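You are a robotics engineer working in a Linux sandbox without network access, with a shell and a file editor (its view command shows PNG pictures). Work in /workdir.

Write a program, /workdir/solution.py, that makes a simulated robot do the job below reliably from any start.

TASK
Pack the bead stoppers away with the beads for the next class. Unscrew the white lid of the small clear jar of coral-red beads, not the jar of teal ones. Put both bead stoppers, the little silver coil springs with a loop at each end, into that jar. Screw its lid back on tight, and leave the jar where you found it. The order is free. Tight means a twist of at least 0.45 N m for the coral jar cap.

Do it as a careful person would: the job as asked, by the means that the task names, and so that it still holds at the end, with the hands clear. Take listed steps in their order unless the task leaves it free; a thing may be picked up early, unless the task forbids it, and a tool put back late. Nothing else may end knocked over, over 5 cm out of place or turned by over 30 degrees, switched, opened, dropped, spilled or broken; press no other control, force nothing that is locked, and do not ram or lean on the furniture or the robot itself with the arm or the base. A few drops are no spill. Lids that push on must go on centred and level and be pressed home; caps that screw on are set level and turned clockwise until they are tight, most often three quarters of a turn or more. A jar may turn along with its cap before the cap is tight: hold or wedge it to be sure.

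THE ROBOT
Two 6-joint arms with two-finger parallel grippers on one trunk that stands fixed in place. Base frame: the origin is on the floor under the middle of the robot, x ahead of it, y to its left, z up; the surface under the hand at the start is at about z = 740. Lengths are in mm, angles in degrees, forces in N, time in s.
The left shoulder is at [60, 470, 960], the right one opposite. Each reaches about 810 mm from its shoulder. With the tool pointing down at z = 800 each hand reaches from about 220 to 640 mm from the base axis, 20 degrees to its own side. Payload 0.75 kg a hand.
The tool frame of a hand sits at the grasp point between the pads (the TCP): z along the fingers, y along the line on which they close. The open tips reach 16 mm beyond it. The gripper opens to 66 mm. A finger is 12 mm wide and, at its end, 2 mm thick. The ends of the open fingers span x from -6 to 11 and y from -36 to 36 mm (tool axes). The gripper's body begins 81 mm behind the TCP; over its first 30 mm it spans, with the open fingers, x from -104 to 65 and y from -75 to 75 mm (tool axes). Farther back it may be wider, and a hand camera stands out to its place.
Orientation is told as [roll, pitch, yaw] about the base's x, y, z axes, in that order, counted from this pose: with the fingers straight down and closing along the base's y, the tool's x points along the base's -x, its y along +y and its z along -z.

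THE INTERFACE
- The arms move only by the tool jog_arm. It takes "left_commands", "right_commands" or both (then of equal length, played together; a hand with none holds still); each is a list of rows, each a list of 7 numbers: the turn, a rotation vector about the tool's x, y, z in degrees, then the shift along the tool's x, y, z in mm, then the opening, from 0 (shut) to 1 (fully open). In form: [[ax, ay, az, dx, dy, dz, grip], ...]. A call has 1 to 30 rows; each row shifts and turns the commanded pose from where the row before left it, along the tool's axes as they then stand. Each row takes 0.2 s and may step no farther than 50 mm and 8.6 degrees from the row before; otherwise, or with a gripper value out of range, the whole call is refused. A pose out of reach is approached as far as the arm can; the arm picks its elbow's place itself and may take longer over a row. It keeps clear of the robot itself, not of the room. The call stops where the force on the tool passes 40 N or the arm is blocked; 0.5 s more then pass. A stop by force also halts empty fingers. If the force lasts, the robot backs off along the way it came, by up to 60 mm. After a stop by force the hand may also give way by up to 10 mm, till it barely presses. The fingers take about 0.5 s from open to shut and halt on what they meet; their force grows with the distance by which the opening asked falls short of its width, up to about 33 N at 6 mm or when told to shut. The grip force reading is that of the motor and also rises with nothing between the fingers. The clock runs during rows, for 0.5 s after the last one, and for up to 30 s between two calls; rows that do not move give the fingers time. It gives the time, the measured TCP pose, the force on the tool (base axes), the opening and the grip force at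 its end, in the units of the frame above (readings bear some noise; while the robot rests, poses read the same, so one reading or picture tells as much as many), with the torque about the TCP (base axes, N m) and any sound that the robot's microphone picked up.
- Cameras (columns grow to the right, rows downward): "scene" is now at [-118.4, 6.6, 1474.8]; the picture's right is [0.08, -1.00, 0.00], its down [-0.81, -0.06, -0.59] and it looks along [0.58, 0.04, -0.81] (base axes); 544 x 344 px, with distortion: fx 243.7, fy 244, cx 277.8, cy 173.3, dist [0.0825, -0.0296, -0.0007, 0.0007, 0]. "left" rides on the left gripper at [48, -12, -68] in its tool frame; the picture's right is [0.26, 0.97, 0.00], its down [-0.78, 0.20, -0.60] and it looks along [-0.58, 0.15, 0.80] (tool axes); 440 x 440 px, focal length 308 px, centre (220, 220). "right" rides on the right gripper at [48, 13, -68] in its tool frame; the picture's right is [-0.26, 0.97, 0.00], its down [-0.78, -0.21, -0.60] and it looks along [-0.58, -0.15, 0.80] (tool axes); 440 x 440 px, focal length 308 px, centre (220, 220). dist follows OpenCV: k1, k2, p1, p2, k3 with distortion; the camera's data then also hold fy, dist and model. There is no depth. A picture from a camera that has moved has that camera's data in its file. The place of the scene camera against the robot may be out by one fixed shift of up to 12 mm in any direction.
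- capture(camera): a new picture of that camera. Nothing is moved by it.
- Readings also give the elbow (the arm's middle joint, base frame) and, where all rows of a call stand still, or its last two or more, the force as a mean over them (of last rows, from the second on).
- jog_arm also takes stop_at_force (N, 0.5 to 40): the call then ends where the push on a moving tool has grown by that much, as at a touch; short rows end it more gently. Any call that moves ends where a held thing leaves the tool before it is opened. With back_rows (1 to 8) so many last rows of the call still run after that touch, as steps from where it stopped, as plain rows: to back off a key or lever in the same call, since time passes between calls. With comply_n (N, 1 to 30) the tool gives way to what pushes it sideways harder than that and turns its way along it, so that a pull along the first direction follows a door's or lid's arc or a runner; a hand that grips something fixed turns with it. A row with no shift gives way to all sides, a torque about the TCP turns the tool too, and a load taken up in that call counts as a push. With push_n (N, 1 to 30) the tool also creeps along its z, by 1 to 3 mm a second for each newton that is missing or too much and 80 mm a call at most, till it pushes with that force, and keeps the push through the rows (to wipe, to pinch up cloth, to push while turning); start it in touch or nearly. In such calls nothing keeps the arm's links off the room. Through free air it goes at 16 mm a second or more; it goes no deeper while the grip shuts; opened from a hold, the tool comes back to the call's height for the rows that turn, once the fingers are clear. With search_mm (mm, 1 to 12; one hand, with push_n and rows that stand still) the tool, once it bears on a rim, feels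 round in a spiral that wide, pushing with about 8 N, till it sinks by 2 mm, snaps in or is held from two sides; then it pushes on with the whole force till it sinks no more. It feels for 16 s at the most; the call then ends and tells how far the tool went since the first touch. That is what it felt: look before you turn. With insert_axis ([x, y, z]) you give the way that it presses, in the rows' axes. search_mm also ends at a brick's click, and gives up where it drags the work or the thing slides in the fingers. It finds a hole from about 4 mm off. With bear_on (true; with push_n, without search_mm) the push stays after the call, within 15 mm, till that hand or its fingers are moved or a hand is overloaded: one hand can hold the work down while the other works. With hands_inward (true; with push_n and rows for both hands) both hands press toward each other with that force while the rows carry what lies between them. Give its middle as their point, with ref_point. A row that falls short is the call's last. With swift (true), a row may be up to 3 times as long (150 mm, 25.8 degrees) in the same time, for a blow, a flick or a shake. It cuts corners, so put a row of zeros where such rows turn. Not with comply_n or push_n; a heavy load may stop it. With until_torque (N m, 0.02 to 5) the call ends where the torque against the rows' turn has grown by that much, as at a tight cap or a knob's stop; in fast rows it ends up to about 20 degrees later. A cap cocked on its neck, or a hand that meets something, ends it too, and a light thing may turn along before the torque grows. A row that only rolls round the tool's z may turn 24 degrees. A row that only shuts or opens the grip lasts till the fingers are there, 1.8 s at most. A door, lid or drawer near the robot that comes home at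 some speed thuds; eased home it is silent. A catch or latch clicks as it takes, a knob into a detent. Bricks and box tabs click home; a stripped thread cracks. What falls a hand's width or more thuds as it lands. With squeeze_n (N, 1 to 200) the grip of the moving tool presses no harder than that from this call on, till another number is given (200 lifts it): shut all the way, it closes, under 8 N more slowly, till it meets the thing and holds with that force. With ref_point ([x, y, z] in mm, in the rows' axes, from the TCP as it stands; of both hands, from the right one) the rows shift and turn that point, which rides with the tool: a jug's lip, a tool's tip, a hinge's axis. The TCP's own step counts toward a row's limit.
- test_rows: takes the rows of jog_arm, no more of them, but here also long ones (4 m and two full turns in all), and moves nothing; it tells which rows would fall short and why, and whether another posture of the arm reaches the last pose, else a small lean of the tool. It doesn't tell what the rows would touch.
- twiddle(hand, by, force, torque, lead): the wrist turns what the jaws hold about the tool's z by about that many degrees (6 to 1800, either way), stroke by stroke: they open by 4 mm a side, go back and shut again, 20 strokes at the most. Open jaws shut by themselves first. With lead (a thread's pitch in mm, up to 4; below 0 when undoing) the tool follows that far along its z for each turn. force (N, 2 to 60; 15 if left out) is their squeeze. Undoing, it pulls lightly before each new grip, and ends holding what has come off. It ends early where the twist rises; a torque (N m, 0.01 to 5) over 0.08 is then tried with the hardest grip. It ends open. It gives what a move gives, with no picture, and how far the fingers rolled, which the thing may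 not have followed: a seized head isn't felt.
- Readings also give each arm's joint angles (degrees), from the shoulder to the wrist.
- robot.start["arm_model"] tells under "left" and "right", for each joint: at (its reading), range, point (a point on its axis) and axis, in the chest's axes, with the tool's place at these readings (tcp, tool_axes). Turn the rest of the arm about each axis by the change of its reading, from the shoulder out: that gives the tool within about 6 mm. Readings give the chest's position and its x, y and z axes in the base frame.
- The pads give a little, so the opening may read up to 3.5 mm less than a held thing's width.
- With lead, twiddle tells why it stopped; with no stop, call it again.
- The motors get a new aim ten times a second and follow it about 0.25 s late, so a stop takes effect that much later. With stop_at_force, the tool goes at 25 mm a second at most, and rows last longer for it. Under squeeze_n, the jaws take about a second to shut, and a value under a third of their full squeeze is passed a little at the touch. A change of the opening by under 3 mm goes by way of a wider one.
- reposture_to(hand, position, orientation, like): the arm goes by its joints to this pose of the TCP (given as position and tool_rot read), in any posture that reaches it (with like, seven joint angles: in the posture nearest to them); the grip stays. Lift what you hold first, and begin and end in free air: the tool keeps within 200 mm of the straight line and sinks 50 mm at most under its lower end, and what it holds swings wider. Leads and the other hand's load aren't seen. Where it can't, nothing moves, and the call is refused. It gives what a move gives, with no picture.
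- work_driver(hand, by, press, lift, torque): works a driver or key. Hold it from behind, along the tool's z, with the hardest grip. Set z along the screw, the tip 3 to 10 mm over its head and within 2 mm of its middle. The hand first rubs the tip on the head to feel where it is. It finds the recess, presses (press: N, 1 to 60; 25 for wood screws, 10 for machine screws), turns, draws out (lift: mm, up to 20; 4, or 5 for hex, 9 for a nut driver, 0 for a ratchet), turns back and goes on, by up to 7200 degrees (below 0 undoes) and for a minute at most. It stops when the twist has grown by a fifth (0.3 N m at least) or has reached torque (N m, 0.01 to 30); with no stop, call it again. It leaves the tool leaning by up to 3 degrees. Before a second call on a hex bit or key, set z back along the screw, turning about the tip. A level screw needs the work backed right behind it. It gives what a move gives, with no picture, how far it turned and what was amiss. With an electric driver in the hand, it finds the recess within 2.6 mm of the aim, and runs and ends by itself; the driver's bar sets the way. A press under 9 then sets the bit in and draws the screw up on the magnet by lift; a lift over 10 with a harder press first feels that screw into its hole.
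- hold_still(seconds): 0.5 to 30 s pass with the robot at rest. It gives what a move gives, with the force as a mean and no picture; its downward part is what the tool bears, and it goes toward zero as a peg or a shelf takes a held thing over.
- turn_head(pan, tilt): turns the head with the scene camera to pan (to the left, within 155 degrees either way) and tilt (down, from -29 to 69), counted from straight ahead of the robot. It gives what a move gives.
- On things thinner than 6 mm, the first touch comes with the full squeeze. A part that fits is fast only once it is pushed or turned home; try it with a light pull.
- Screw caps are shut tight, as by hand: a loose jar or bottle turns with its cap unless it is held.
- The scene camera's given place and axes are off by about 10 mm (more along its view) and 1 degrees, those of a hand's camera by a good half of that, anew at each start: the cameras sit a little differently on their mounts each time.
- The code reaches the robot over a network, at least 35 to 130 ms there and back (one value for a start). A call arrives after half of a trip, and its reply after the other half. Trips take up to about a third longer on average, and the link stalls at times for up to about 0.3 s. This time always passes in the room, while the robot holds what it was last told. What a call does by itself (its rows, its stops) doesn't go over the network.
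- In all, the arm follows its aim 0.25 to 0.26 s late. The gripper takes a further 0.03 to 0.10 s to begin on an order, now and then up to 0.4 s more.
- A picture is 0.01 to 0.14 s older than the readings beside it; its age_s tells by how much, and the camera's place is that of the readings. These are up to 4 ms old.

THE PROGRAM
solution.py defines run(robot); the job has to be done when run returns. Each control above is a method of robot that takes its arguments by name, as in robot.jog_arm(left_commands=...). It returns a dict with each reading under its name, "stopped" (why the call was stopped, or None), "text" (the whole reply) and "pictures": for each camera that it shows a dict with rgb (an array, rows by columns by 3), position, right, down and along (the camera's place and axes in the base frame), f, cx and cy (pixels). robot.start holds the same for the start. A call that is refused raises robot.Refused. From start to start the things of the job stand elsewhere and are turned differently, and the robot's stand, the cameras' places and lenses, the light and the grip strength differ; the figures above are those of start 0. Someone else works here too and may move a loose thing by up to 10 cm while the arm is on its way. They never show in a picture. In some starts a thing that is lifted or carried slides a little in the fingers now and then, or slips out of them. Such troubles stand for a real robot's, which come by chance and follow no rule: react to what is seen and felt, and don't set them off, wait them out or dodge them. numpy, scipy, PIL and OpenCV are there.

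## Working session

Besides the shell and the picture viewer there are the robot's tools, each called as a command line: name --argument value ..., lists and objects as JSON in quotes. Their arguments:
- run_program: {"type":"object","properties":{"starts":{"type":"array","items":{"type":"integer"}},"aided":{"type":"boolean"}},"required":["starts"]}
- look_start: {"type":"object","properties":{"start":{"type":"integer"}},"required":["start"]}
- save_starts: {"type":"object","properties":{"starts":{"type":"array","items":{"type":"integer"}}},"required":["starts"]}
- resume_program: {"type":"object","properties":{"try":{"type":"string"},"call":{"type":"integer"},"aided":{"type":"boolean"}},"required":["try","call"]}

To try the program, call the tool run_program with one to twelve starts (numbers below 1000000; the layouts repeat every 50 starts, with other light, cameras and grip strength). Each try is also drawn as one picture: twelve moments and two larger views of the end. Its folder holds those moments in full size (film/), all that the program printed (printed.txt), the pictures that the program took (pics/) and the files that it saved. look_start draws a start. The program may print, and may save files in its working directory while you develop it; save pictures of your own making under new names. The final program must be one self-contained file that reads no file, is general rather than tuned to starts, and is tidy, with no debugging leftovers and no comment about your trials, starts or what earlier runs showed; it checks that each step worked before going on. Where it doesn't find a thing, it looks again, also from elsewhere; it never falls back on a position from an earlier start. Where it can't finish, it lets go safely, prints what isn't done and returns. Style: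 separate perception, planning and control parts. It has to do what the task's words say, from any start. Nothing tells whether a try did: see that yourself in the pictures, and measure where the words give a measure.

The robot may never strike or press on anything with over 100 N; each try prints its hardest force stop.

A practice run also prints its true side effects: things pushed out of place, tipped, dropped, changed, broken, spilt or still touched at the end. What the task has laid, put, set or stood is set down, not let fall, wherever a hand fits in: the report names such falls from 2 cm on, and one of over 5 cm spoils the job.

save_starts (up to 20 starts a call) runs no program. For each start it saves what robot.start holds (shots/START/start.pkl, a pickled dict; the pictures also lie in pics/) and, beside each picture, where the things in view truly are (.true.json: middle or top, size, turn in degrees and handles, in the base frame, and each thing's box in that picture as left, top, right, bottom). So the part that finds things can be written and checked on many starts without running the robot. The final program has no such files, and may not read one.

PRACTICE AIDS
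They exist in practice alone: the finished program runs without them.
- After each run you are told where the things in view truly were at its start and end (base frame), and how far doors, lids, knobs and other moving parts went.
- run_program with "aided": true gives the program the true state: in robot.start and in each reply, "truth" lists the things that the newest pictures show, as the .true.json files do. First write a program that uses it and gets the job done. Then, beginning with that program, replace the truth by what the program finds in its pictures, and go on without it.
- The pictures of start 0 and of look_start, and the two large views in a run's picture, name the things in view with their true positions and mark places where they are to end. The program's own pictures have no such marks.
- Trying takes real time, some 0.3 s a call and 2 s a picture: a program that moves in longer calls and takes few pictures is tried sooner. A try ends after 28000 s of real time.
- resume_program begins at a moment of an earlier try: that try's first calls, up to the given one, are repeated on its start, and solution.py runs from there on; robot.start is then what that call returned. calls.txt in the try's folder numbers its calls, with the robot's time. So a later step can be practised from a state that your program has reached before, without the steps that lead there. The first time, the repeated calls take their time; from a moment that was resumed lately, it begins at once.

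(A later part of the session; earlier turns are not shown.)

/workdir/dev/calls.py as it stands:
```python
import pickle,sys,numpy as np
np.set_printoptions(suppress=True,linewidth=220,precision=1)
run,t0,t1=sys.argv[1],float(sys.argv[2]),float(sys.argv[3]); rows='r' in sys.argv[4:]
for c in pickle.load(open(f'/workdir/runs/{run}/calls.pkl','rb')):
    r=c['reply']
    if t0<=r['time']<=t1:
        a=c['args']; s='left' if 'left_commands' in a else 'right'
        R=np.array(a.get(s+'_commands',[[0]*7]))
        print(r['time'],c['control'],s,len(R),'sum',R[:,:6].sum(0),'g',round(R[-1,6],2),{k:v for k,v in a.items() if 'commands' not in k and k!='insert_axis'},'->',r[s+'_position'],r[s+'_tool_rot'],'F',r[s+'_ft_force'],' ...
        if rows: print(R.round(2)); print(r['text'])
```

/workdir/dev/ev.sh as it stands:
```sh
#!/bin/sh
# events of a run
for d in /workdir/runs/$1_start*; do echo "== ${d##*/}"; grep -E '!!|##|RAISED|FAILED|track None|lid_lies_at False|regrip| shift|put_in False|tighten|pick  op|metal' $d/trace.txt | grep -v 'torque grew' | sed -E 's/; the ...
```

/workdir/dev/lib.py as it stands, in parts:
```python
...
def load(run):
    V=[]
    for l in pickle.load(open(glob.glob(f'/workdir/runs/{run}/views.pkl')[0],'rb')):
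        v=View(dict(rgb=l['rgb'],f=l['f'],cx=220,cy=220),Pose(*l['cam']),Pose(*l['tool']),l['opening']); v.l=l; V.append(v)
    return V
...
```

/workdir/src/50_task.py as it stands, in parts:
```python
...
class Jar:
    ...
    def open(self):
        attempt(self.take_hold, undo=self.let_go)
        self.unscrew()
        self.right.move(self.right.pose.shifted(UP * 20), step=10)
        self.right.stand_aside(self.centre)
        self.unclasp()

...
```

run_program --starts '[70,74,64,69,72,66]' --aided true

```text
start 70: the program ran to its end; ended at 488 s after 273 calls; force stops 1, the hardest at 40 N; side effects: none; picture: runs/026_start70/film.png
truly, at the start (base frame, mm): coral bead jar middle [400.0, -200.0, 836.0], turned -90.0 degrees; spring bead stopper middle [272.0, 18.0, 745.0], turned 107.0 degrees; spring bead stopper middle [430.0, -4.0, 745.0], turned -28.0 degrees; coral jar cap middle [400.0, -200.0, 869.0], turned -90.0 degrees; acrylic block middle [400.0, -200.0, 770.0], turned -90.0 degrees; silver band ring middle [550.0, 0.0, 742.0], turned -90.0 degrees; silver signet ring middle [550.0, -40.0, 744.0], turned -90.0 degrees; repair dish middle [590.0, 110.0, 752.0], turned -90.0 degrees
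truly, at the end (base frame, mm): coral bead jar middle [401.0, -201.0, 836.0], turned -90.0 degrees; spring bead stopper middle [405.0, -205.0, 839.0], turned 134.0 degrees; coral jar cap middle [401.0, -201.0, 869.0], turned -19.0 degrees; acrylic block middle [400.0, -200.0, 770.0], turned -90.0 degrees; teal jar cap middle [650.0, 300.0, 809.0], turned -90.0 degrees; packing drawer middle [454.0, -487.0, 637.0], slid to 0.0 (shut 0.0, open 340.0); bead dish middle [565.0, 260.0, 757.0], turned -90.0 degrees; repair dish middle [590.0, 110.0, 752.0], turned -90.0 degrees; oval resin pendant middle [580.0, -220.0, 742.0], turned -90.0 degrees; teal bead jar middle [650.0, 300.0, 776.0], turned -90.0 degrees; purple bracelet middle [620.0, 455.0, 852.0], turned -90.0 degrees; bead scale middle [635.0, -560.0, 749.0], turned -90.0 degrees; hand mirror middle [635.0, -365.0, 746.0], turned 0.0 degrees; round resin pendant middle [580.0, -160.0, 742.0], turned -90.0 degrees; coin middle [525.0, -705.0, 741.0], turned -90.0 degrees; measuring jug middle [790.0, 210.0, 812.0], turned -150.0 degrees
truly, parts that move: tool drawer slides from 0 (shut) to 340 (open) mm: 0 at the start, 0 to 0 on the way, 0 at the end; cleaner start key slides from 0 (shut) to 2 (open) mm: -0 at the start, -0 to -0 on the way, -0 at the end; cleaner lid turns from 0 (shut) to 100 (open) degrees: -0 at the start, -0 to -0 on the way, -0 at the end; packing drawer slides from 0 (shut) to 340 (open) mm: 0 at the start, 0 to 0 on the way, 0 at the end; lamp timer key slides from 0 (shut) to 2 (open) mm: -0 at the start, -0 to -0 on the way, -0 at the end; lamp tray slides from 0 (shut) to 100 (open) mm: 0 at the start, 0 to 0 on the way, 0 at the end; turntable key slides from 0 (shut) to 2 (open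) mm: -0 at the start, -0 to -0 on the way, -0 at the end; turntable plate turns from 0 (shut) to 360 (open) degrees: -0 at the start, -0 to -0 on the way, -0 at the end
Not done: 1 of 2 stoppers were not seen to go into the jar.

start 74: the program ran to its end; ended at 681 s after 403 calls; force stops 0; side effects: none; picture: runs/026_start74/film.png
truly, at the start (base frame, mm): coral bead jar middle [350.0, -200.0, 836.0], turned -90.0 degrees; spring bead stopper middle [350.0, 87.0, 745.0], turned 55.0 degrees; spring bead stopper middle [387.0, 14.0, 745.0], turned -6.0 degrees; coral jar cap middle [350.0, -200.0, 869.0], turned -90.0 degrees; acrylic block middle [350.0, -200.0, 770.0], turned -90.0 degrees; oval resin pendant middle [530.0, -220.0, 742.0], turned -90.0 degrees; round resin pendant middle [530.0, -160.0, 742.0], turned -90.0 degrees; silver band ring middle [500.0, 0.0, 742.0], turned -90.0 degrees; silver signet ring middle [500.0, -40.0, 744.0], turned -90.0 degrees; repair dish middle [540.0, 110.0, 752.0], turned -90.0 degrees; silver bangle middle [570.0, -20.0, 743.0], turned -90.0 degrees; bead dish middle [515.0, 260.0, 757.0], turned -90.0 degrees; hand mirror middle [585.0, -365.0, 746.0], turned 0.0 degrees
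truly, at the end (base frame, mm): coral bead jar middle [345.0, -203.0, 836.0], turned -93.0 degrees; spring bead stopper middle [345.0, -206.0, 835.0], turned 102.0 degrees; spring bead stopper middle [354.0, -192.0, 838.0], turned 134.0 degrees; coral jar cap middle [345.0, -203.0, 869.0], turned 46.0 degrees; acrylic block middle [350.0, -200.0, 770.0], turned -90.0 degrees; oval resin pendant middle [530.0, -220.0, 742.0], turned -90.0 degrees; round resin pendant middle [530.0, -160.0, 742.0], turned -90.0 degrees; silver bangle middle [570.0, -20.0, 743.0], turned -90.0 degrees; repair dish middle [540.0, 110.0, 752.0], turned -90.0 degrees; hand mirror middle [585.0, -365.0, 746.0], turned 0.0 degrees; bead dish middle [515.0, 260.0, 757.0], turned -90.0 degrees
truly, parts that move: bead scale tare button slides from 0 (shut) to 2 (open) mm: -0 at the start, -0 to -0 on the way, -0 at the end; turntable key slides from 0 (shut) to 2 (open) mm: -0 at the start, -0 to -0 on the way, -0 at the end; cleaner start key slides from 0 (shut) to 2 (open) mm: -0 at the start, -0 to -0 on the way, -0 at the end; cleaner lid turns from 0 (shut) to 100 (open) degrees: -0 at the start, -0 to -0 on the way, -0 at the end; lamp tray slides from 0 (shut) to 100 (open) mm: 0 at the start, 0 to 0 on the way, 0 at the end; turntable plate turns from 0 (shut) to 360 (open) degrees: -0 at the start, -0 to -0 on the way, -0 at the end; packing drawer slides from 0 (shut) to 340 (open) mm: 0 at the start, 0 to 0 on the way, 0 at the end; glass spray trigger turns from 0 (shut) to 20 (open) degrees: -0 at the start, -0 to -0 on the way, -0 at the end
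Both stoppers are in the jar and its lid is tight.

start 64: the program ran to its end; ended at 768 s after 459 calls; force stops 0; side effects: none; picture: runs/026_start64/film.png
truly, at the start (base frame, mm): coral bead jar middle [450.0, -200.0, 836.0], turned -90.0 degrees; spring bead stopper middle [407.0, -23.0, 745.0], turned -98.0 degrees; spring bead stopper middle [529.0, 54.0, 745.0], turned 67.0 degrees; coral jar cap middle [450.0, -200.0, 869.0], turned -90.0 degrees; acrylic block middle [450.0, -200.0, 770.0], turned -90.0 degrees; oval resin pendant middle [630.0, -220.0, 742.0], turned -90.0 degrees; round resin pendant middle [630.0, -160.0, 742.0], turned -90.0 degrees
truly, at the end (base frame, mm): coral bead jar middle [450.0, -200.0, 836.0], turned -86.0 degrees; spring bead stopper middle [453.0, -204.0, 834.0], turned -12.0 degrees; spring bead stopper middle [457.0, -196.0, 841.0], turned 164.0 degrees; coral jar cap middle [450.0, -200.0, 869.0], turned 46.0 degrees; acrylic block middle [450.0, -200.0, 770.0], turned -90.0 degrees; oval resin pendant middle [630.0, -220.0, 742.0], turned -90.0 degrees; round resin pendant middle [630.0, -160.0, 742.0], turned -90.0 degrees; silver signet ring middle [600.0, -40.0, 744.0], turned -90.0 degrees; silver band ring middle [600.0, 0.0, 742.0], turned -90.0 degrees; tool drawer middle [504.0, 42.0, 637.0], slid to 0.0 (shut 0.0, open 340.0); silver bangle middle [670.0, -20.0, 743.0], turned -90.0 degrees; repair dish middle [640.0, 110.0, 752.0], turned -90.0 degrees; hand mirror middle [685.0, -365.0, 746.0], turned 0.0 degrees; cleaner start key middle [764.0, 44.0, 783.0], slid to -0.0 (shut 0.0, open 2.0); lamp timer key middle [860.0, -210.0, 826.0], slid to -0.0 (shut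 0.0, open 2.0); packing drawer middle [504.0, -487.0, 637.0], slid to 0.0 (shut 0.0, open 340.0)
truly, parts that move: packing drawer slides from 0 (shut) to 340 (open) mm: 0 at the start, 0 to 0 on the way, 0 at the end; tool drawer slides from 0 (shut) to 340 (open) mm: 0 at the start, 0 to 0 on the way, 0 at the end; cleaner start key slides from 0 (shut) to 2 (open) mm: -0 at the start, -0 to -0 on the way, -0 at the end; cleaner lid turns from 0 (shut) to 100 (open) degrees: -0 at the start, -0 to -0 on the way, -0 at the end; lamp timer key slides from 0 (shut) to 2 (open) mm: -0 at the start, -0 to -0 on the way, -0 at the end; lamp tray slides from 0 (shut) to 100 (open) mm: 0 at the start, 0 to 0 on the way, 0 at the end; bead scale tare button slides from 0 (shut) to 2 (open) mm: -0 at the start, -0 to -0 on the way, -0 at the end; turntable key slides from 0 (shut) to 2 (open) mm: -0 at the start, -0 to -0 on the way, -0 at the end
Both stoppers are in the jar and its lid is tight.

start 69: the program ran to its end; ended at 713 s after 409 calls; force stops 0; side effects: none; picture: runs/026_start69/film.png
truly, at the start (base frame, mm): coral bead jar middle [350.0, -150.0, 836.0], turned -90.0 degrees; spring bead stopper middle [248.0, 125.0, 745.0], turned 0.0 degrees; spring bead stopper middle [438.0, 37.0, 745.0], turned -74.0 degrees; coral jar cap middle [350.0, -150.0, 869.0], turned -90.0 degrees; acrylic block middle [350.0, -150.0, 770.0], turned -90.0 degrees; oval resin pendant middle [530.0, -170.0, 742.0], turned -90.0 degrees; round resin pendant middle [530.0, -110.0, 742.0], turned -90.0 degrees; silver band ring middle [500.0, 50.0, 742.0], turned -90.0 degrees; silver signet ring middle [500.0, 10.0, 744.0], turned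 -90.0 degrees; hand mirror middle [585.0, -315.0, 746.0], turned 0.0 degrees; repair dish middle [540.0, 160.0, 752.0], turned -90.0 degrees; silver bangle middle [570.0, 30.0, 743.0], turned -90.0 degrees
truly, at the end (base frame, mm): coral bead jar middle [350.0, -152.0, 836.0], turned -92.0 degrees; spring bead stopper middle [348.0, -156.0, 833.0], turned -62.0 degrees; spring bead stopper middle [353.0, -147.0, 838.0], turned -67.0 degrees; coral jar cap middle [350.0, -152.0, 869.0], turned 42.0 degrees; acrylic block middle [350.0, -150.0, 770.0], turned -90.0 degrees; silver signet ring middle [500.0, 10.0, 744.0], turned -90.0 degrees; silver band ring middle [500.0, 50.0, 742.0], turned -90.0 degrees; oval resin pendant middle [530.0, -170.0, 742.0], turned -90.0 degrees; round resin pendant middle [530.0, -110.0, 742.0], turned -90.0 degrees; silver bangle middle [570.0, 30.0, 743.0], turned -90.0 degrees; repair dish middle [540.0, 160.0, 752.0], turned -90.0 degrees; hand mirror middle [585.0, -315.0, 746.0], turned 0.0 degrees; cleaner start key middle [664.0, 94.0, 783.0], slid to -0.0 (shut 0.0, open 2.0); bead dish middle [515.0, 310.0, 757.0], turned -90.0 degrees
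truly, parts that move: bead scale tare button slides from 0 (shut) to 2 (open) mm: -0 at the start, -0 to -0 on the way, -0 at the end; turntable key slides from 0 (shut) to 2 (open) mm: -0 at the start, -0 to -0 on the way, -0 at the end; 10 dollar key slides from 0 (shut) to 2 (open) mm: -0 at the start, -0 to -0 on the way, -0 at the end; 25 dollar key slides from 0 (shut) to 2 (open) mm: -0 at the start, -0 to -0 on the way, -0 at the end; lamp timer key slides from 0 (shut) to 2 (open) mm: -0 at the start, -0 to -0 on the way, -0 at the end; cleaner lid turns from 0 (shut) to 100 (open) degrees: -0 at the start, -0 to -0 on the way, -0 at the end; cleaner start key slides from 0 (shut) to 2 (open) mm: -0 at the start, -0 to -0 on the way, -0 at the end; lamp tray slides from 0 (shut) to 100 (open) mm: 0 at the start, 0 to 0 on the way, 0 at the end
Both stoppers are in the jar and its lid is tight.

start 72: the program ran to its end; ended at 710 s after 422 calls; force stops 0; side effects: none; picture: runs/026_start72/film.png
truly, at the start (base frame, mm): coral bead jar middle [400.0, -150.0, 836.0], turned -90.0 degrees; spring bead stopper middle [307.0, 143.0, 745.0], turned -41.0 degrees; spring bead stopper middle [426.0, 81.0, 745.0], turned 135.0 degrees; coral jar cap middle [400.0, -150.0, 869.0], turned -90.0 degrees; acrylic block middle [400.0, -150.0, 770.0], turned -90.0 degrees; silver band ring middle [550.0, 50.0, 742.0], turned -90.0 degrees; silver signet ring middle [550.0, 10.0, 744.0], turned -90.0 degrees; repair dish middle [590.0, 160.0, 752.0], turned -90.0 degrees
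truly, at the end (base frame, mm): coral bead jar middle [400.0, -152.0, 836.0], turned -89.0 degrees; spring bead stopper middle [402.0, -154.0, 844.0], turned 121.0 degrees; spring bead stopper middle [400.0, -150.0, 834.0], turned 105.0 degrees; coral jar cap middle [400.0, -152.0, 869.0], turned 42.0 degrees; acrylic block middle [400.0, -150.0, 770.0], turned -90.0 degrees; oval resin pendant middle [580.0, -170.0, 742.0], turned -90.0 degrees; round resin pendant middle [580.0, -110.0, 742.0], turned -90.0 degrees; tool drawer middle [454.0, 92.0, 637.0], slid to 0.0 (shut 0.0, open 340.0); silver bangle middle [620.0, 30.0, 743.0], turned -90.0 degrees; repair dish middle [590.0, 160.0, 752.0], turned -90.0 degrees; hand mirror middle [635.0, -315.0, 746.0], turned 0.0 degrees; bead dish middle [565.0, 310.0, 757.0], turned -90.0 degrees; packing drawer middle [454.0, -437.0, 637.0], slid to 0.0 (shut 0.0, open 340.0)
truly, parts that move: tool drawer slides from 0 (shut) to 340 (open) mm: 0 at the start, 0 to 0 on the way, 0 at the end; cleaner start key slides from 0 (shut) to 2 (open) mm: -0 at the start, -0 to -0 on the way, -0 at the end; bead scale tare button slides from 0 (shut) to 2 (open) mm: -0 at the start, -0 to -0 on the way, -0 at the end; cleaner lid turns from 0 (shut) to 100 (open) degrees: -0 at the start, -0 to -0 on the way, -0 at the end; lamp tray slides from 0 (shut) to 100 (open) mm: 0 at the start, 0 to 0 on the way, 0 at the end; packing drawer slides from 0 (shut) to 340 (open) mm: 0 at the start, 0 to 0 on the way, 0 at the end; turntable key slides from 0 (shut) to 2 (open) mm: -0 at the start, -0 to -0 on the way, -0 at the end; 10 dollar key slides from 0 (shut) to 2 (open) mm: -0 at the start, -0 to -0 on the way, -0 at the end
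Both stoppers are in the jar and its lid is tight.

start 66: the program ran to its end; ended at 969 s after 562 calls; force stops 0; side effects: none; picture: runs/026_start66/film.png
truly, at the start (base frame, mm): coral bead jar middle [450.0, -200.0, 836.0], turned -90.0 degrees; spring bead stopper middle [453.0, 12.0, 745.0], turned -72.0 degrees; spring bead stopper middle [504.0, 85.0, 745.0], turned -5.0 degrees; coral jar cap middle [450.0, -200.0, 869.0], turned -90.0 degrees; acrylic block middle [450.0, -200.0, 770.0], turned -90.0 degrees; silver band ring middle [600.0, 0.0, 742.0], turned -90.0 degrees; silver signet ring middle [600.0, -40.0, 744.0], turned -90.0 degrees
truly, at the end (base frame, mm): coral bead jar middle [453.0, -200.0, 836.0], turned -87.0 degrees; spring bead stopper middle [459.0, -215.0, 841.0], turned 102.0 degrees; spring bead stopper middle [450.0, -192.0, 832.0], turned 84.0 degrees; coral jar cap middle [453.0, -200.0, 869.0], turned 36.0 degrees; acrylic block middle [450.0, -200.0, 770.0], turned -90.0 degrees; silver signet ring middle [600.0, -40.0, 744.0], turned -90.0 degrees; oval resin pendant middle [630.0, -220.0, 742.0], turned -90.0 degrees; round resin pendant middle [630.0, -160.0, 742.0], turned -90.0 degrees; silver band ring middle [600.0, 0.0, 742.0], turned -90.0 degrees; tool drawer middle [504.0, 42.0, 637.0], slid to 0.0 (shut 0.0, open 340.0); silver bangle middle [670.0, -20.0, 743.0], turned -90.0 degrees; repair dish middle [640.0, 110.0, 752.0], turned -90.0 degrees; hand mirror middle [685.0, -365.0, 746.0], turned 0.0 degrees; cleaner start key middle [764.0, 44.0, 783.0], slid to -0.0 (shut 0.0, open 2.0); lamp timer key middle [860.0, -210.0, 826.0], slid to -0.0 (shut 0.0, open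 2.0); packing drawer middle [504.0, -487.0, 637.0], slid to 0.0 (shut 0.0, open 340.0)
truly, parts that move: tool drawer slides from 0 (shut) to 340 (open) mm: 0 at the start, 0 to 0 on the way, 0 at the end; cleaner start key slides from 0 (shut) to 2 (open) mm: -0 at the start, -0 to -0 on the way, -0 at the end; cleaner lid turns from 0 (shut) to 100 (open) degrees: -0 at the start, -0 to -0 on the way, -0 at the end; packing drawer slides from 0 (shut) to 340 (open) mm: 0 at the start, 0 to 0 on the way, 0 at the end; bead scale tare button slides from 0 (shut) to 2 (open) mm: -0 at the start, -0 to -0 on the way, -0 at the end; lamp timer key slides from 0 (shut) to 2 (open) mm: -0 at the start, -0 to -0 on the way, -0 at the end; lamp tray slides from 0 (shut) to 100 (open) mm: 0 at the start, 0 to 0 on the way, 0 at the end; turntable key slides from 0 (shut) to 2 (open) mm: -0 at the start, -0 to -0 on the way, -0 at the end
Both stoppers are in the jar and its lid is tight.
```

```bash
cd /workdir && dev/ev.sh 026 230; grep -v settle runs/026_start70/trace.txt | grep -v twist | cut -c1-220 | sed -n 1,140p
```

```text
== 026_start64
## set up [-90  10] [ 348.7 -201.5  744.7] ead jar[450, -200, 836]y-90t0 jar cap[450, -200, 869]y-90t0 stopper[407, -23, 745]y-98t0 stopper[350, -208, 745]y121t0
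128 shift  v13  
   ## left opening 53.0 -> 51.9 at 193.3 pos [409.4, -191.1, 841.2]
381 tighten 0.62 v55  
411 shift  v59  
   ## right opening 8.5 -> 7.7 at 455.9 pos [349.4, -208.4, 795.3]
528 shift  v72  
   r settle<0.9 n6 miss[2.  1.5 1.1] q[27.6 83.2] FAILED
723 tighten 0.66 v102  
760 shift  v106  
metal 91 220 315 391
== 026_start66
## set up [-82 -65] [ 370.6 -261.9  744.7] ead jar[450, -200, 836]y-90t0 jar cap[450, -200, 869]y-90t0 stopper[373, -270, 745]y126t0 stopper[512, 83, 745]y0t0
186 shift  v21  
   l settle<1.3 n6 miss[-0.4  1.3 -3.1] q[65.6 57.8] FAILED
440 tighten 0.60 v60  
473 shift  v64  
   !! right 520.6 stopped in row 9 (right hand): the held thing left the tool F[-5.4, -3.6, -2.5] T[0.23, -0.36, -0.03] q[ 32.3   1.5 118.4   0.9  46.2  76.5]
   ## right opening 14.9 -> 0.0 at 520.6 pos [376.1, -267.7, 915.1]
   ## sound 520.6 ['heard: thud']
522 pick  v69  ead jar[451, -198, 836]y-87t0 jar cap[451, -198, 869]y-20t0 stopper[377, -229, 745]y-28t180 stopper[447, -189, 833]y98t141
553 pick  v73  ead jar[451, -198, 836]y-87t0 jar cap[451, -198, 869]y-20t0 stopper[377, -229, 745]y-28t180 stopper[447, -189, 833]y97t141
664 shift  v85  
   ## right opening 59.3 -> 58.3 at 734.8 pos [441.7, -189.0, 881.4]
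   l settle<1.3 n6 miss[ 0.5 -2.4  4.8] q[65.5 56.9] FAILED
850 clasp RAISED the left hand doesn't get round the jar v107 ead jar[441, -187, 836]y-87t0 jar cap[534, -420, 911]y-94t1 stopper[447, -200, 843]y103t118 stopper[437, -178, 832]y91t141
   l settle<1.3 n6 miss[ 3.  -0.2  3.4] q[65.4 57.2] FAILED
924 tighten 0.63 v115  
962 shift  v119  
metal 114 192 251 379
== 026_start69
   !! right 54.9 right hand out of reach, approached as far as the arm can F[-1.0, 1.9, 5.8] T[-0.36, -0.02, -0.17] q[ 62.1  17.2 131.9 -40.5  27.4 -96.5]
   !! right 55.7 right hand out of reach, approached as far as the arm can F[-1.2, 1.1, 5.0] T[-0.35, -0.02, -0.22] q[ 62.   17.2 132.  -40.6  27.2 -96.6]
## set up [-82 -65] [ 274.4 -206.4  744.7] ead jar[350, -150, 836]y-90t0 jar cap[350, -150, 869]y-90t0 stopper[280, -195, 745]y46t0
344 tighten 0.61 v56  
   !! right 433.8 right hand out of reach, approached as far as the arm can F[3.2, -3.9, -7.0] T[0.36, -0.06, 0.01] q[ 48.7   6.6 143.7  -0.2  -0.6 148.1]
676 tighten 0.63 v95  
705 shift  v99  
metal 10 162 180 370
== 026_start70
   !! right 60.8 right hand out of reach, approached as far as the arm can F[4.1, -0.8, 4.9] T[-0.13, 0.34, 0.18] q[ 48.2  -2.4 140.2   3.9   2.1  -7.8]
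   !! right 61.6 right hand out of reach, approached as far as the arm can F[4.1, -1.1, 4.3] T[-0.08, 0.32, 0.22] q[ 48.2  -1.8 140.3   2.8   1.5  -6.6]
   r settle<4 n2 miss[  1.9   2.7 101.5] q[ -1.8 140.3] FAILED
## set up [-90  10] [ 313.5 -187.2  744.7] ead jar[400, -200, 836]y-90t0 jar cap[400, -200, 869]y-90t0
   !! reposture right 79.4 -> 80.5 moved [-0.1 -0.  -0.  -1.6 -0.   1.9]
328 tighten 0.64 v48  
   !! left 343.9 left hand out of reach, approached as far as the arm can F[-3.9, 0.9, -10.4] T[-0.38, -0.29, 0.02] q[ 62.9  23.1 100.1   0.5  -1.2  15.8]
   !! reposture left 343.9 -> 346.8 moved [ -0.3   6.4 -53.6  -0.6 104.1  47.8]
   r settle<4.0 n4 miss[ -1.  -15.8  -6.9] q[ 11.6 145.6] FAILED
   r settle<2.0 n4 miss[ 1.7 -8.1 -2.5] q[ 21.9 138.3] FAILED
   !! right 382.3 stopped in row 4 (right hand): the force on the tool passed its limit at 40 N (the reading F[-0.6, -1.0, 3.4] T[-0.11, 0.41, 0.01] q[  51.5   24.   135.3 -140.1   20.7  143.3]
   r settle<1.5 n4 miss[ 8.6 -8.2  6.5] q[ 24.  135.2] FAILED
   track None None v54
391 pick  v54  ead jar[401, -201, 836]y-90t0 jar cap[401, -201, 869]y-19t0 stopper[405, -204, 840]y133t48 stopper[337, -187, 745]y39t0
   !! reposture right 391.1 -> 392.0 moved [-1.6  1.7  1.1 -0.6  1.   0.6]
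   r settle<4.0 n4 miss[-7.9 -9.2 -5.7] q[ 12.6 139.7] FAILED
   r settle<2.0 n4 miss[-6.2 -9.5 -4.8] q[ 19.  134.7] FAILED
   r settle<1.5 n4 miss[-5.4 -9.7 -4.5] q[ 23.  132.2] FAILED
   r settle<1.4 n4 miss[ -4.9 -10.4  -5. ] q[ 22.9 132.2] FAILED
449 pick  v58  ead jar[401, -201, 836]y-90t0 jar cap[401, -201, 869]y-19t0 stopper[405, -205, 839]y134t48 stopper[345, -180, 745]y35t0
   !! reposture right 449.3 -> 450.2 moved [-0.  -0.   1.1 -1.3  0.6  1.4]
metal 167 423
== 026_start72
   track None None v7
74 pick  v7  ead jar[400, -150, 836]y-90t0 jar cap[400, -150, 869]y-90t0 stopper[307, 143, 745]y-41t0 stopper[324, -31, 745]y143t0
## set up [ 85 -45] [ 488.6 -196.6  744.7] ead jar[400, -150, 836]y-90t0 jar cap[400, -150, 869]y-90t0 stopper[481, -195, 745]y81t0 stopper[324, -31, 745]y143t0
419 tighten 0.63 v55  
   !! left 434.6 left hand out of reach, approached as far as the arm can F[-1.6, -1.2, -10.0] T[-0.29, -0.26, 0.05] q[ 61.4  13.9 110.3   0.   -0.1  20.6]
   !! reposture left 434.6 -> 437.3 moved [ -0.1   6.3 -49.1   0.   98.1  41.2]
696 tighten 0.60 v93  
metal 23 199 209 299
== 026_start74
## set up [  10 -120] [ 358.5 -324.   744.7] ead jar[350, -200, 836]y-90t0 jar cap[350, -200, 869]y-90t0 stopper[359, -314, 745]y-24t0
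346 tighten 0.61 v48  
   l settle<2.0 n4 miss[-1.8  1.6 -5.7] q[53.7 59.6] FAILED
667 tighten 0.60 v88  
metal 72 220 176 280
    reposture left 0.0 -> 0.9 moved [-0.1  0.3  0.   0.1 -0.  -0. ]
    reposture right 0.9 -> 1.9 moved [ 0.   0.   0.   0.  -0.1  0. ]
2 note st[275.   28.  744.7] h105 s0.18 st[427.    6.  744.7] h330 s0.17 op 66.1/65.9 v0  
10 find lid[ 403.5 -197.2  865. ] ax[ 0. -0.] s0.99 op 66.1/65.9 v1  
22 note st[430.  -13.  744.7] h330 s0.19 op 66.1/65.9 v2  
   track st[428.1 -10.1 749.5] h333 s0.24 [ 6.1  0.2 63.2] v3
   track st[427.   -8.7 748.5] h333 s0.22 [ 3.1  0.4 37.5] v4
   track st[427.2  -7.9 748.5] h333 s0.22 [ 1.2  0.1 24.7] v5
49 pinch st[427.2  -7.9 748.5] h333 s0.22 op 66.1/14.4 v5  
54 pick mid[ 3.2  0.  11. ] op 66.1/14.4 v5  ead jar[400, -200, 836]y-90t0 jar cap[400, -200, 869]y-90t0 stopper[429, -3, 899]y-28t5
54 fetch mid[ 3.2  0.  11. ] op 66.1/14.4 v5  
    reposture right 53.7 -> 54.7 moved [-0.   0.  -0.1 -0.1 -0.  -0. ]
   !! right 60.8 right hand out of reach, approached as far as the arm can F[4.1, -0.8, 4.9] T[-0.13, 0.34, 0.18] q[ 48.2  -2.4 140.2   3.9   2.1  -7.8]
   !! right 61.6 right hand out of reach, approached as far as the arm can F[4.1, -1.1, 4.3] T[-0.08, 0.32, 0.22] q[ 48.2  -1.8 140.3   2.8   1.5  -6.6]
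## set up [-90  10] [ 313.5 -187.2  744.7] ead jar[400, -200, 836]y-90t0 jar cap[400, -200, 869]y-90t0
   !! reposture right 79.4 -> 80.5 moved [-0.1 -0.  -0.  -1.6 -0.   1.9]
88 note st[275.   28.  744.7] h105 s0.18 op 66.1/65.9 v7  
96 find lid[ 403.5 -197.2  864.1] ax[ 0. -0.] s0.93 op 66.1/65.9 v8  
104 see_lid lid[ 403.4 -199.6  862.9] ax[ 0.8 -0.3] s0.99 op 66.1/65.9 v10  
104 go_beside lid[ 403.  -199.4  863.8] ax[ 0. -0.] s0.99 op 66.1/65.9 v10  
114 see_lid lid[ 402.3 -198.2  863.7] ax[ 0.3 -0.1] s0.92 op 66.1/65.9 v12  
116 see_lid lid[ 403.2 -198.7  863.8] ax[-0.   0.1] s0.92 op 66.1/65.9 v13  
119 mark_mouth  op 66.1/65.9 v13  
125 see_lid lid[ 403.1 -198.8  863.9] ax[-0.1  0.1] s0.99 op 66.1/65.9 v15  
125 go_beside lid[ 403.2 -198.9  863.8] ax[-0.  0.] s0.99 op 66.1/65.9 v15  
128 see_lid lid[ 403.2 -199.4  863.7] ax[-0.1 -0.1] s0.98 op 66.1/65.9 v16  
130 see_lid lid[ 403.3 -199.3  863.8] ax[ 0.1 -0.1] s0.93 op 66.1/65.9 v17  
132 clasp  op 52.4/65.9 v17  
132 see_lid lid[ 403.7 -199.3  864. ] ax[ 0.1 -0. ] s0.97 op 52.4/65.9 v18  
132 hold_closed  op 52.4/65.9 v19  ead jar[400, -200, 836]y-90t0 jar cap[400, -200, 869]y-90t0
136 see_lid lid[ 402.9 -204.5  869.6] ax[-0.1  1.8] s0.99 op 52.4/65.9 v20  
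142 see_lid lid[ 400.9 -203.8  869.9] ax[0.7 0.2] s0.99 op 52.4/65.9 v21  
146 see_lid lid[ 401.3 -203.3  870.5] ax[0.6 0.2] s0.99 op 52.4/65.9 v22  
149 grip_lid lid[ 401.3 -203.3  870.5] ax[0.6 0.2] s0.99 op 52.4/57.8 v22  
149 take_hold  op 52.4/57.8 v22  
161 lid_over_seat lid[ 403.1 -200.   877. ] ax[-0.1 -0. ] s0.00 lid[ 403.5 -200.3  876.7] ax[0.8 1. ] s0.84 op 51.9/57.8 v23  ead jar[400, -201, 836]y-90t0 jar cap[400, -201, 882]y-123t1
161 unscrew  op 51.9/57.8 v23  
173 open  op 66.1/57.5 v23  
177 inspect  [ 401.6 -194.9  811.1] op 66.1/57.5 v24 drift[ 0.2 -0.1  0. ] ead jar[400, -201, 836]y-90t0 jar cap[492, -433, 905]y-156t1
177 metal 167.43 op 66.1/57.5 v24  
181 note st[278.   25.  744.7] h105 s0.16 op 66.1/57.5 v25  
   track st[275.6  24.2 748.8] h108 s0.23 [ 4.1 -3.9 69.1] v26
   track st[275.7  24.  746.6] h108 s0.17 [ 3.  -0.7 40.6] v27
   track st[274.9  24.6 746.6] h108 s0.15 [ 3.5  0.6 24.5] v28
202 pinch st[274.9  24.6 746.6] h108 s0.15 op 14.5/57.5 v28  
206 pick mid[ 0.6  0.  11.3] op 14.5/57.5 v28  ead jar[400, -201, 836]y-90t0 jar cap[492, -433, 906]y-156t1 stopper[275, 24, 905]y108t3 stopper[323, -192, 745]y46t0
206 fetch mid[ 0.6  0.  11.3] op 14.5/57.5 v28  
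    reposture left 206.3 -> 207.2 moved [-0. -0. -0. -0.  0. -0.]
211 inspect  [ 401.7 -196.   811.1] op 14.5/57.5 v29 drift[ 0.3 -1.1  0. ] ead jar[400, -201, 836]y-90t0 jar cap[492, -433, 906]y-156t0 stopper[361, -134, 910]y117t35
224 put_in True op 21.4/57.5 v29  
228 inspect  [ 401.5 -195.1  811.1] op 65.8/57.5 v30 drift[ 0.  -0.2  0. ] ead jar[400, -201, 836]y-90t0 jar cap[492, -433, 906]y-156t0 stopper[405, -203, 840]y134t44
228 metal 423.50 op 65.8/57.5 v30  
230 note st[ 327.3 -185.5  744.7] h45 s0.19 op 65.8/57.5 v31  
230 draw_nearer [ 327.3 -185.5  744.7] op 65.8/57.5 v31  
234 note st[ 327.3 -185.5  744.7] h45 s0.17 op 65.8/57.4 v32  
234 draw_nearer [ 327.3 -185.5  744.7] op 65.8/57.4 v32  
238 note st[ 327.3 -185.5  744.7] h45 s0.18 op 65.8/57.4 v33  
238 draw_nearer [ 327.3 -185.5  744.7] op 65.8/57.4 v33  
241 note st[ 327.3 -185.5  744.7] h45 s0.20 op 65.8/57.4 v34  
241 draw_nearer [ 327.3 -185.5  744.7] op 65.8/57.4 v34  
246 note  op 65.8/57.4 v35  
249 note  op 65.8/57.4 v36  
253 note  op 65.8/57.4 v37  
256 note  op 65.8/57.4 v38  
260 note  op 65.8/57.4 v39  
267 note  op 65.8/57.4 v40  
272 note  op 65.8/57.4 v41  
272 fetch  op 65.8/57.4 v41  
272 pack False op 65.8/57.4 v41  
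278 inspect  [ 401.6 -195.9  811.1] op 65.8/57.4 v42 drift[ 0.1 -1.1  0. ] ead jar[400, -201, 836]y-90t0 jar cap[476, -605, 913]y-178t0 stopper[405, -203, 840]y134t45
290 centre_by_beads [ 403.4 -199.6  863.9] op 65.8/57.4 v43  
293 clasp  op 52.0/57.4 v43  
293 centre_by_beads [ 403.3 -200.6  863.7] op 52.0/57.4 v44  
293 note_seat  op 52.0/57.4 v44  
293 hold_open  op 52.0/57.4 v44  
298 lid_in_hand lid[-0.  -0.2  9.9] ax[0.7 0. ] s0.96 op 52.0/57.4 v45  ead jar[400, -201, 837]y-90t0 jar cap[401, -203, 897]y-122t0 stopper[404, -205, 840]y130t47
300 lid_over_seat lid[ 403.9 -200.7  875.6] ax[ 0.3 -0.2] s0.00 lid[ 404.  -200.5  882.4] ax[-1.1 -0.3] s0.88 op 52.0/57.4 v46  ead jar[400, -201, 837]y-90t0 jar cap[401, -201, 888]y-122t1 stopper[404, -205, 841]y130t47
300 line_up_lid [-0.1 -0.2 -6.7] op 52.0/57.4 v46  
304 lid_over_seat lid[ 405.4 -200.   867.5] ax[ 0.1 -0.4] s0.00 lid[ 405.  -199.9  867. ] ax[-0.3  0.2] s0.83 op 52.0/57.4 v47  ead jar[402, -201, 836]y-90t0 jar cap[401, -201, 873]y-122t0 stopper[405, -204, 840]y130t48
304 lid_lies_at True op 52.0/57.4 v47  
304 lower_lid True op 52.0/57.4 v47  
304 lid_in_hand lid[-0.  -0.3  9.8] ax[ 1.7 -0.1] s1.00 op 52.0/57.4 v48  ead jar[402, -201, 836]y-90t0 jar cap[401, -201, 872]y-122t0 stopper[405, -204, 840]y130t48
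304 seat_lid  op 52.0/57.4 v48  
   !! right 316.5 stopped in row 17 (right hand): the torque grew by the amount asked; the commanded pose is F[-4.7, -1.9, 0.4] T[-0.13, -0.13, -0.28] q[38.5 21.7 95.6 -1.9 62.6 89.2]
328 tighten 0.64 op 52.0/57.0 v48  
328 lid_over_seat lid[ 404.3 -200.5  864.4] ax[-0.9 -0.6] s0.00 lid[ 404.4 -201.1  864.5] ax[-0.9 -1.1] s0.97 op 52.0/57.0 v49  ead jar[401, -201, 837]y-90t2 jar cap[401, -202, 870]y-19t2 stopper[405, -205, 840]y130t48
328 lid_lies_at True op 52.0/57.0 v49  
328 screw_on True op 52.0/57.0 v49  
337 see_lid lid[ 403.4 -203.7  869. ] ax[-0.3  0.9] s1.00 op 66.0/66.1 v50  
342 put_home  op 66.0/66.1 v50  
342 close  op 66.0/66.1 v50  
   !! left 343.9 left hand out of reach, approached as far as the arm can F[-3.9, 0.9, -10.4] T[-0.38, -0.29, 0.02] q[ 62.9  23.1 100.1   0.5  -1.2  15.8]
   !! reposture left 343.9 -> 346.8 moved [ -0.3   6.4 -53.6  -0.6 104.1  47.8]
    reposture right 349.1 -> 350.0 moved [0. 0. 0. 0. 0. 0.]
355 note st[ 329.3 -195.5  744.7] h45 s0.21 op 66.0/66.1 v51  
   track st[ 340.9 -179.2  742.6] h54 s0.19 [-21.7  20.4  81.3] v52
   track st[ 339.6 -177.4  740. ] h48 s0.16 [ 5.8 11.8 36.9] v53
   !! right 382.3 stopped in row 4 (right hand): the force on the tool passed its limit at 40 N (the reading F[-0.6, -1.0, 3.4] T[-0.11, 0.41, 0.01] q[  51.5   24.   135.3 -140.1   20.7  143.3]
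   track None None v54
384 pinch  op 66.0/24.2 v54  
391 pick  op 66.0/65.9 v54  ead jar[401, -201, 836]y-90t0 jar cap[401, -201, 869]y-19t0 stopper[405, -204, 840]y133t48 stopper[337, -187, 745]y39t0
   !! reposture right 391.1 -> 392.0 moved [-1.6  1.7  1.1 -0.6  1.   0.6]
396 note st[ 341.3 -190.5  744.7] h45 s0.11 op 66.0/65.9 v55  
   track st[ 345.4 -189.2  754.7] h42 s0.21 [21.6  0.5 63.6] v56
   track st[ 345.2 -186.5  750.6] h39 s0.22 [ 8.7 -8.1 40. ] v57
   track st[ 345.  -186.1  751.4] h39 s0.19 [ 8.1 -6.5 23. ] v58
442 pinch st[ 345.  -186.1  751.4] h39 s0.19 op 66.0/0.0 v58  
449 pick  op 66.0/66.3 v58  ead jar[401, -201, 836]y-90t0 jar cap[401, -201, 869]y-19t0 stopper[405, -205, 839]y134t48 stopper[345, -180, 745]y35t0
   !! reposture right 449.3 -> 450.2 moved [-0.  -0.   1.1 -1.3  0.6  1.4]
458 note st[ 349.3 -183.5  744.7] h30 s0.14 op 66.0/66.3 v59  
458 draw_nearer [ 349.3 -183.5  744.7] op 66.0/66.3 v59  
462 note st[ 349.3 -183.5  744.7] h30 s0.13 op 66.0/66.3 v60  
462 draw_nearer [ 349.3 -183.5  744.7] op 66.0/66.3 v60  
466 note  op 66.0/66.3 v61  
472 note  op 66.0/66.3 v62  
477 note  op 66.0/66.3 v63  
480 note  op 66.0/66.3 v64  
484 note  op 66.0/66.3 v65  
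488 note  op 66.0/66.3 v66  
488 fetch  op 66.0/66.3 v66  
488 pass_over False op 66.0/66.3 v66  
488 do  op 66.0/66.3 v66  
488 wind_down  op 66.0/66.3 v66  
```

```bash
cd /workdir/dev && cat lib.py; cat t_reachmap.py; python3 - <<'E'
import pickle,numpy as np
s=pickle.load(open('/workdir/shots/0/start.pkl','rb'))
print(s['arm_model']['right']['range'])
E
python3 calls.py 026_start70 396 445 | cut -c1-260
```

```text
import sys,pickle,json,time,glob
exec(''.join(open('/workdir/src/'+f).read() for f in ('10_head.py','20_perception.py','25_stoppers.py','30_planning.py')))
np.set_printoptions(suppress=True,linewidth=200,precision=1)
def load(run):
    V=[]
    for l in pickle.load(open(glob.glob(f'/workdir/runs/{run}/views.pkl')[0],'rb')):
        v=View(dict(rgb=l['rgb'],f=l['f'],cx=220,cy=220),Pose(*l['cam']),Pose(*l['tool']),l['opening']); v.l=l; V.append(v)
    return V
def true(v,name): return [t for t in (v.l['truth'] or []) if t['name']==name]
def circle(c,r,n=60):
    a=np.linspace(0,2*np.pi,n,endpoint=False); return c+r*np.c_[np.cos(a),np.sin(a),0*a]
def pic(v,pts=(),sc=2,crop=None):
    im=cv2.resize(v.rgb.astype(np.uint8),None,fx=sc,fy=sc,interpolation=cv2.INTER_CUBIC)
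    for P,col in zip(pts,[(0,160,0),(0,0,255),(255,0,255),(0,200,200)]*3):
        for u in np.atleast_2d(v.project(P)): cv2.circle(im,tuple(np.round((u+.5)*sc-.5).astype(int)),1,col,-1)
    return im if crop is None else im[int(crop[1]*sc):int(crop[3]*sc),int(crop[0]*sc):int(crop[2]*sc)]
def show(ims,cols):
    ims=list(ims)
    while len(ims)%cols: ims.append(0*ims[0])
    cv2.imwrite('/workdir/pics/m.png',np.vstack([np.hstack(ims[i:i+cols]) for i in range(0,len(ims),cols)])[...,::-1])
from lib import *
S=pickle.load(open('/workdir/shots/0/start.pkl','rb')); K={s:Kinematics(S,s) for s in ('left','right')}
for n in range(40):
    T=[t for f in glob.glob(f'/workdir/shots/{n}/pics/*.true.json') for t in (lambda j: j if isinstance(j,list) else j.get('things',j.get('truth')))(json.load(open(f)))]
    def c(t): return np.array(t.get('centre',t.get('middle')))
    jar=[c(t) for t in T if t['name']=='coral bead jar'][0]*[1,1,0]+UP*LID_Z
    st={tuple(c(t)):t['yaw'] for t in T if 'stopper' in t['name']}
    out=''
    for p,h in st.items():
        s=Stopper(p,h,1); t=time.time(); a=plan_pick(K['left'],s,jar)
        out+=f" r{np.linalg.norm((s.centre-K['left'].shoulder)[:2]):.0f} "+(f"al{np.degrees(np.arcsin(a[2,0])):.0f} ac{np.degrees(np.arcsin(a[2,1])):.0f}" if a is not None else f"DRAW {plan_draw(K['left'],s.centre,jar)[1]}")+f' {time.time()-t:.1f}s |'
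    if 'DRAW' in out or out.count('ac0')+out.count('ac-0')<2: print(n,jar[:2],out)
[[-175.0, 175.0], [-104.0, 70.0], [0.0, 0.0], [2.0, 178.0], [-175.0, 175.0], [-105.0, 126.0], [-175.0, 175.0]]
403.6 jog_arm right 30 sum [  54.4    1.3 -176.3   -1.9  -34.1    3.4] g 1.0 {} -> [312.1, -214.2, 913.1] [12.9, 32.4, -128.1] F [7.5, 10.5, -1.8] op 65.9 q [  52.8   -7.7    0.   136.5  -36.2   23.1 -145.3]  []
404.9 jog_arm right 3 sum [-0.1 -0.7  0.2 -1.1  0.1  3.6] g 1.0 {} -> [311.3, -213.6, 912.9] [13.1, 32.5, -127.5] F [-0.6, -1.2, -2.6] op 65.9 q [  52.9   -7.8    0.   136.7  -36.4   22.8 -145.5]  []
407.3 jog_arm right 9 sum [ -0.5  -1.8  -0.3 -51.4 -26.8  90.3] g 1.0 {} -> [307.6, -207.9, 802.7] [13.6, 30.0, -127.5] F [-2.5, -0.8, -3.1] op 65.9 q [  54.7   13.2    0.   140.  -100.4   15.   -77.3]  []
409.1 jog_arm right 4 sum [-0.5 -1.1 -0.1 -9.9  3.2 -0.3] g 1.0 {} -> [306.4, -215.4, 799.9] [13.9, 29.4, -127.8] F [1.8, 0.8, -1.5] op 65.9 q [  54.2   13.1    0.   140.9 -101.2   15.2  -76.6]  []
410.5 jog_arm right 4 sum [-0.1 -0.4 -0.2 -3.5  0.3 -0.2] g 1.0 {} -> [304.3, -218.2, 798.3] [14.2, 28.7, -127.9] F [1.9, 0.3, -2.8] op 65.9 q [ 54.6  13.1   0.  141.3 -99.4  15.6 -78.1]  []
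411.9 jog_arm right 4 sum [ 0.2 -0.2 -0.  -1.5 -0.7 -0.1] g 1.0 {} -> [303.1, -218.9, 797.7] [14.1, 28.5, -127.9] F [0.8, 2.9, -4.7] op 65.9 q [ 54.6  13.1   0.  141.4 -99.   15.4 -78.4]  []
414.6 jog_arm right 2 sum [0. 0. 0. 0. 0. 0.] g 0.38 {} -> [302.9, -219.2, 797.7] [14.0, 28.4, -128.0] F [3.3, -0.2, -3.3] op 25.0 q [ 54.6  13.1   0.  141.4 -98.6  15.4 -78.9]  []
416.6 jog_arm right 7 sum [-1.5 -0.4  2.7 11.7  1.6 27.1] g 0.38 {} -> [323.0, -207.4, 778.5] [14.0, 28.5, -130.7] F [0.4, -0.9, -2.8] op 25.0 q [  53.5   19.6    0.   136.4 -102.1   16.3  -73.7]  []
418.3 jog_arm right 5 sum [-0.4  0.3  0.   1.3  1.3 -0.7] g 0.38 {} -> [325.7, -206.5, 781.8] [14.6, 29.4, -131.1] F [1.7, 0.5, -1.1] op 25.0 q [  53.7   19.3    0.   136.3 -102.8   17.3  -72.3]  []
419.8 jog_arm right 4 sum [ 0.4 -0.2 -0.  -1.  -1.4  0.3] g 0.38 {} -> [324.6, -206.1, 780.2] [14.1, 29.1, -130.8] F [0.9, -0.6, -1.4] op 25.0 q [  53.5   19.4    0.   136.3 -103.    16.6  -72.6]  []
421.4 jog_arm right 5 sum [-0.2  0.1  0.   0.3  1.  -0.1] g 0.38 {} -> [325.6, -206.8, 781.2] [14.5, 29.4, -131.0] F [2.5, 0.7, -0.4] op 25.0 q [  53.6   19.4    0.   136.3 -103.1   17.2  -72.2]  []
424.3 jog_arm right 5 sum [-1.4 -0.2  2.5  0.8 -4.9 15.7] g 0.38 {} -> [329.0, -201.3, 765.5] [14.6, 29.3, -133.7] F [-1.5, -1.8, -2.5] op 25.0 q [  54.6   23.5    0.   134.1 -103.8   19.1  -67.9]  []
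426.0 jog_arm right 5 sum [-0.1  0.3  0.3  2.9  1.5  0. ] g 0.38 {} -> [333.1, -199.3, 767.9] [14.4, 29.8, -134.0] F [1.9, 1.3, -3.4] op 25.0 q [  54.2   23.4    0.   133.6 -104.1   18.9  -67.7]  []
427.7 jog_arm right 4 sum [ 0.  -0.1 -0.1 -1.2 -0.3 -0.3] g 0.38 {} -> [331.1, -200.5, 766.5] [14.4, 29.3, -133.9] F [-0.5, -1.9, -0.7] op 25.0 q [  54.2   23.4    0.   133.8 -103.2   18.7  -68.7]  []
429.3 jog_arm right 5 sum [-0.2  0.1 -0.   0.3  0.8 -0.2] g 0.38 {} -> [332.3, -200.6, 767.7] [14.8, 29.6, -133.7] F [0.8, -2.2, 1.9] op 25.0 q [  54.3   23.4    0.   133.8 -103.7   19.2  -68.3]  []
432.2 jog_arm right 5 sum [ 0.1 -0.  -0.   0.3 -0.3 -1. ] g 0.38 {} -> [331.9, -199.1, 767.6] [14.4, 29.8, -133.8] F [1.8, 2.1, -1.4] op 25.0 q [  54.3   23.4    0.   133.7 -104.2   18.9  -67.7]  []
433.8 jog_arm right 5 sum [ 0.  -0.   0.  -0.1  0.  -0.2] g 0.38 {} -> [331.6, -199.2, 768.1] [14.6, 29.8, -133.9] F [-2.1, -3.2, 2.9] op 25.0 q [  54.5   23.3    0.   133.7 -103.4   19.2  -68.3]  []
435.5 jog_arm right 5 sum [ 0.1 -0.   0.   0.1 -0.3 -0.3] g 0.38 {} -> [331.8, -197.6, 768.7] [14.3, 30.1, -133.7] F [3.6, 4.5, -3.7] op 25.0 q [  54.4   23.3    0.   133.7 -104.9   18.9  -67. ]  []
437.1 jog_arm right 5 sum [-0.1 -0.   0.1  0.   0.7  0.1] g 0.38 {} -> [332.5, -200.9, 768.0] [14.7, 29.6, -133.9] F [1.3, -0.3, -1.3] op 25.0 q [  54.2   23.2    0.   133.8 -103.3   19.   -68.7]  []
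438.9 jog_arm right 6 sum [-0.2 -0.2 -0.4 -8.6 -5.5 14.6] g 0.38 {} -> [335.2, -196.6, 762.0] [14.8, 31.1, -133.9] F [-7.5, -12.4, 20.2] op 24.5 q [  54.4   25.1    0.   133.4 -110.5   20.3  -60.8]  []
440.6 jog_arm right 5 sum [0. 0. 0. 0. 0. 0.] g 0.38 {'push_n': 2.0} -> [333.9, -197.5, 761.8] [15.1, 30.2, -133.6] F [-0.9, -1.5, 5.2] op 24.5 q [  54.6   24.9    0.   133.2 -107.4   20.1  -64.1]  []
441.9 jog_arm right 2 sum [0. 0. 0. 0. 0. 0.] g 0.0 {} -> [333.3, -197.2, 761.0] [14.9, 30.3, -133.9] F [-1.4, -2.8, 5.4] op 0.0 q [  54.7   25.1    0.   133.2 -107.7   20.1  -63.5]  []
443.2 jog_arm right 2 sum [0. 0. 0. 0. 0. 0.] g 0.38 {} -> [333.0, -196.0, 760.9] [14.9, 30.4, -133.3] F [-2.0, -0.4, 4.7] op 25.2 q [  54.7   25.1    0.   133.2 -108.6   19.9  -63. ]  []
```

```bash
cd /workdir/dev && cat > t_land.py <<'E'
import pickle,glob,os,numpy as np,sys
np.set_printoptions(suppress=True,precision=0,linewidth=200)
for d in sorted(glob.glob('/workdir/runs/0*_start*')):
    run=os.path.basename(d)
    if run<sys.argv[1] or not os.path.exists(d+'/calls.pkl'): continue
    C=pickle.load(open(d+'/calls.pkl','rb')); V=pickle.load(open(d+'/views.pkl','rb'))
    J=[np.array(t['centre']) for v in V[:4] for t in v['truth'] or [] if t['name']=='coral bead jar']
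    if not J: continue
    jar=J[0]
    for k,c in enumerate(C):
        r=c['reply']
        if r['stopped'] and 'left the tool' in r['stopped']:
            side='left' if 'left_commands' in c['args'] else 'right'
            p=np.array(r[side+'_position'])
            before={tuple(np.round(np.array(t['centre'])/6)) for v in V if v['time']<r['time'] for t in v['truth'] or [] if 'stopper' in t['name']}
            new=[t for v in V if v['time']>r['time'] for t in v['truth'] or [] if 'stopper' in t['name'] and tuple(np.round(np.array(t['centre'])/6)) not in before and t['centre'][2]<815]
            q=np.array(new[0]['centre']) if new else None
            print(run,side[0],f"t{r['time']:.0f} rows{len(c['args'][side+'_commands'])} {r['stopped'][11:17]} jar{jar[:2]} at{p-jar*[1,1,0]}", '' if q is None else f"landed{q-jar*[1,1,0]} dist {np.linalg.norm((q-p)[:2]):.0f} tilt{new[0]['tilt']}")
E
python3 t_land.py 010
```

```text
014_start33 l t248 rows8 row 8  jar[ 450. -200.] at[-13. 186. 913.] landed[-39. 299. 748.] dist 116 tilt90
014_start7 l t180 rows7 row 7  jar[ 350. -100.] at[ 52. 322. 782.] 
016_start14 l t183 rows24 row 12 jar[ 450. -200.] at[ 22. 168. 920.] landed[ 46. 146. 745.] dist 33 tilt180
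023_start38 l t155 rows9 row 6  jar[ 450. -200.] at[ 29. 248. 864.] landed[  0. 285. 747.] dist 47 tilt6
023_start62 l t194 rows7 row 5  jar[ 400. -150.] at[-92. 318. 778.] landed[-99. 330. 745.] dist 14 tilt0
023_start62 l t228 rows14 row 13 jar[ 400. -150.] at[-52.  72. 904.] landed[-135. -569.    5.] dist 647 tilt0
023_start65 l t149 rows4 row 3  jar[ 400. -100.] at[-40.  55. 930.] landed[101.  72. 745.] dist 142 tilt0
024_start14 l t45 rows7 row 5  jar[ 450. -200.] at[ 75. 248. 776.] landed[ 30. 190. 745.] dist 73 tilt0
024_start14 l t89 rows7 row 4  jar[ 450. -200.] at[ 75. 246. 774.] landed[ 30. 190. 745.] dist 72 tilt0
024_start14 l t371 rows16 row 14 jar[ 450. -200.] at[-54.  81. 915.] landed[ 15.  79. 745.] dist 70 tilt0
024_start33 l t229 rows20 row 12 jar[ 450. -200.] at[ -3. 149. 911.] landed[165. 219. 744.] dist 182 tilt133
024_start33 l t304 rows9 row 9  jar[ 450. -200.] at[ 45. 179. 922.] landed[ 52. 182. 745.] dist 7 tilt0
024_start33 l t355 rows6 row 4  jar[ 450. -200.] at[ 47. 183. 769.] landed[ 76. 168. 745.] dist 33 tilt0
024_start33 l t414 rows12 row 8  jar[ 450. -200.] at[-18.  97. 917.] landed[  5.  96. 748.] dist 23 tilt90
024_start38 l t229 rows5 row 3  jar[ 450. -200.] at[-52.  64. 892.] landed[ -4. 191. 744.] dist 136 tilt133
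024_start38 l t280 rows10 row 8  jar[ 450. -200.] at[  2. 208. 920.] landed[ -4. 191. 744.] dist 18 tilt133
024_start38 l t383 rows11 row 10 jar[ 450. -200.] at[-62. 225. 920.] landed[-126.   69.  748.] dist 169 tilt90
024_start62 l t370 rows9 row 8  jar[ 400. -150.] at[ -6. 239. 785.] landed[-19. 243. 745.] dist 14 tilt0
026_start66 r t521 rows9 row 9  jar[ 450. -200.] at[-74. -68. 915.] landed[-73. -29. 745.] dist 39 tilt180
```

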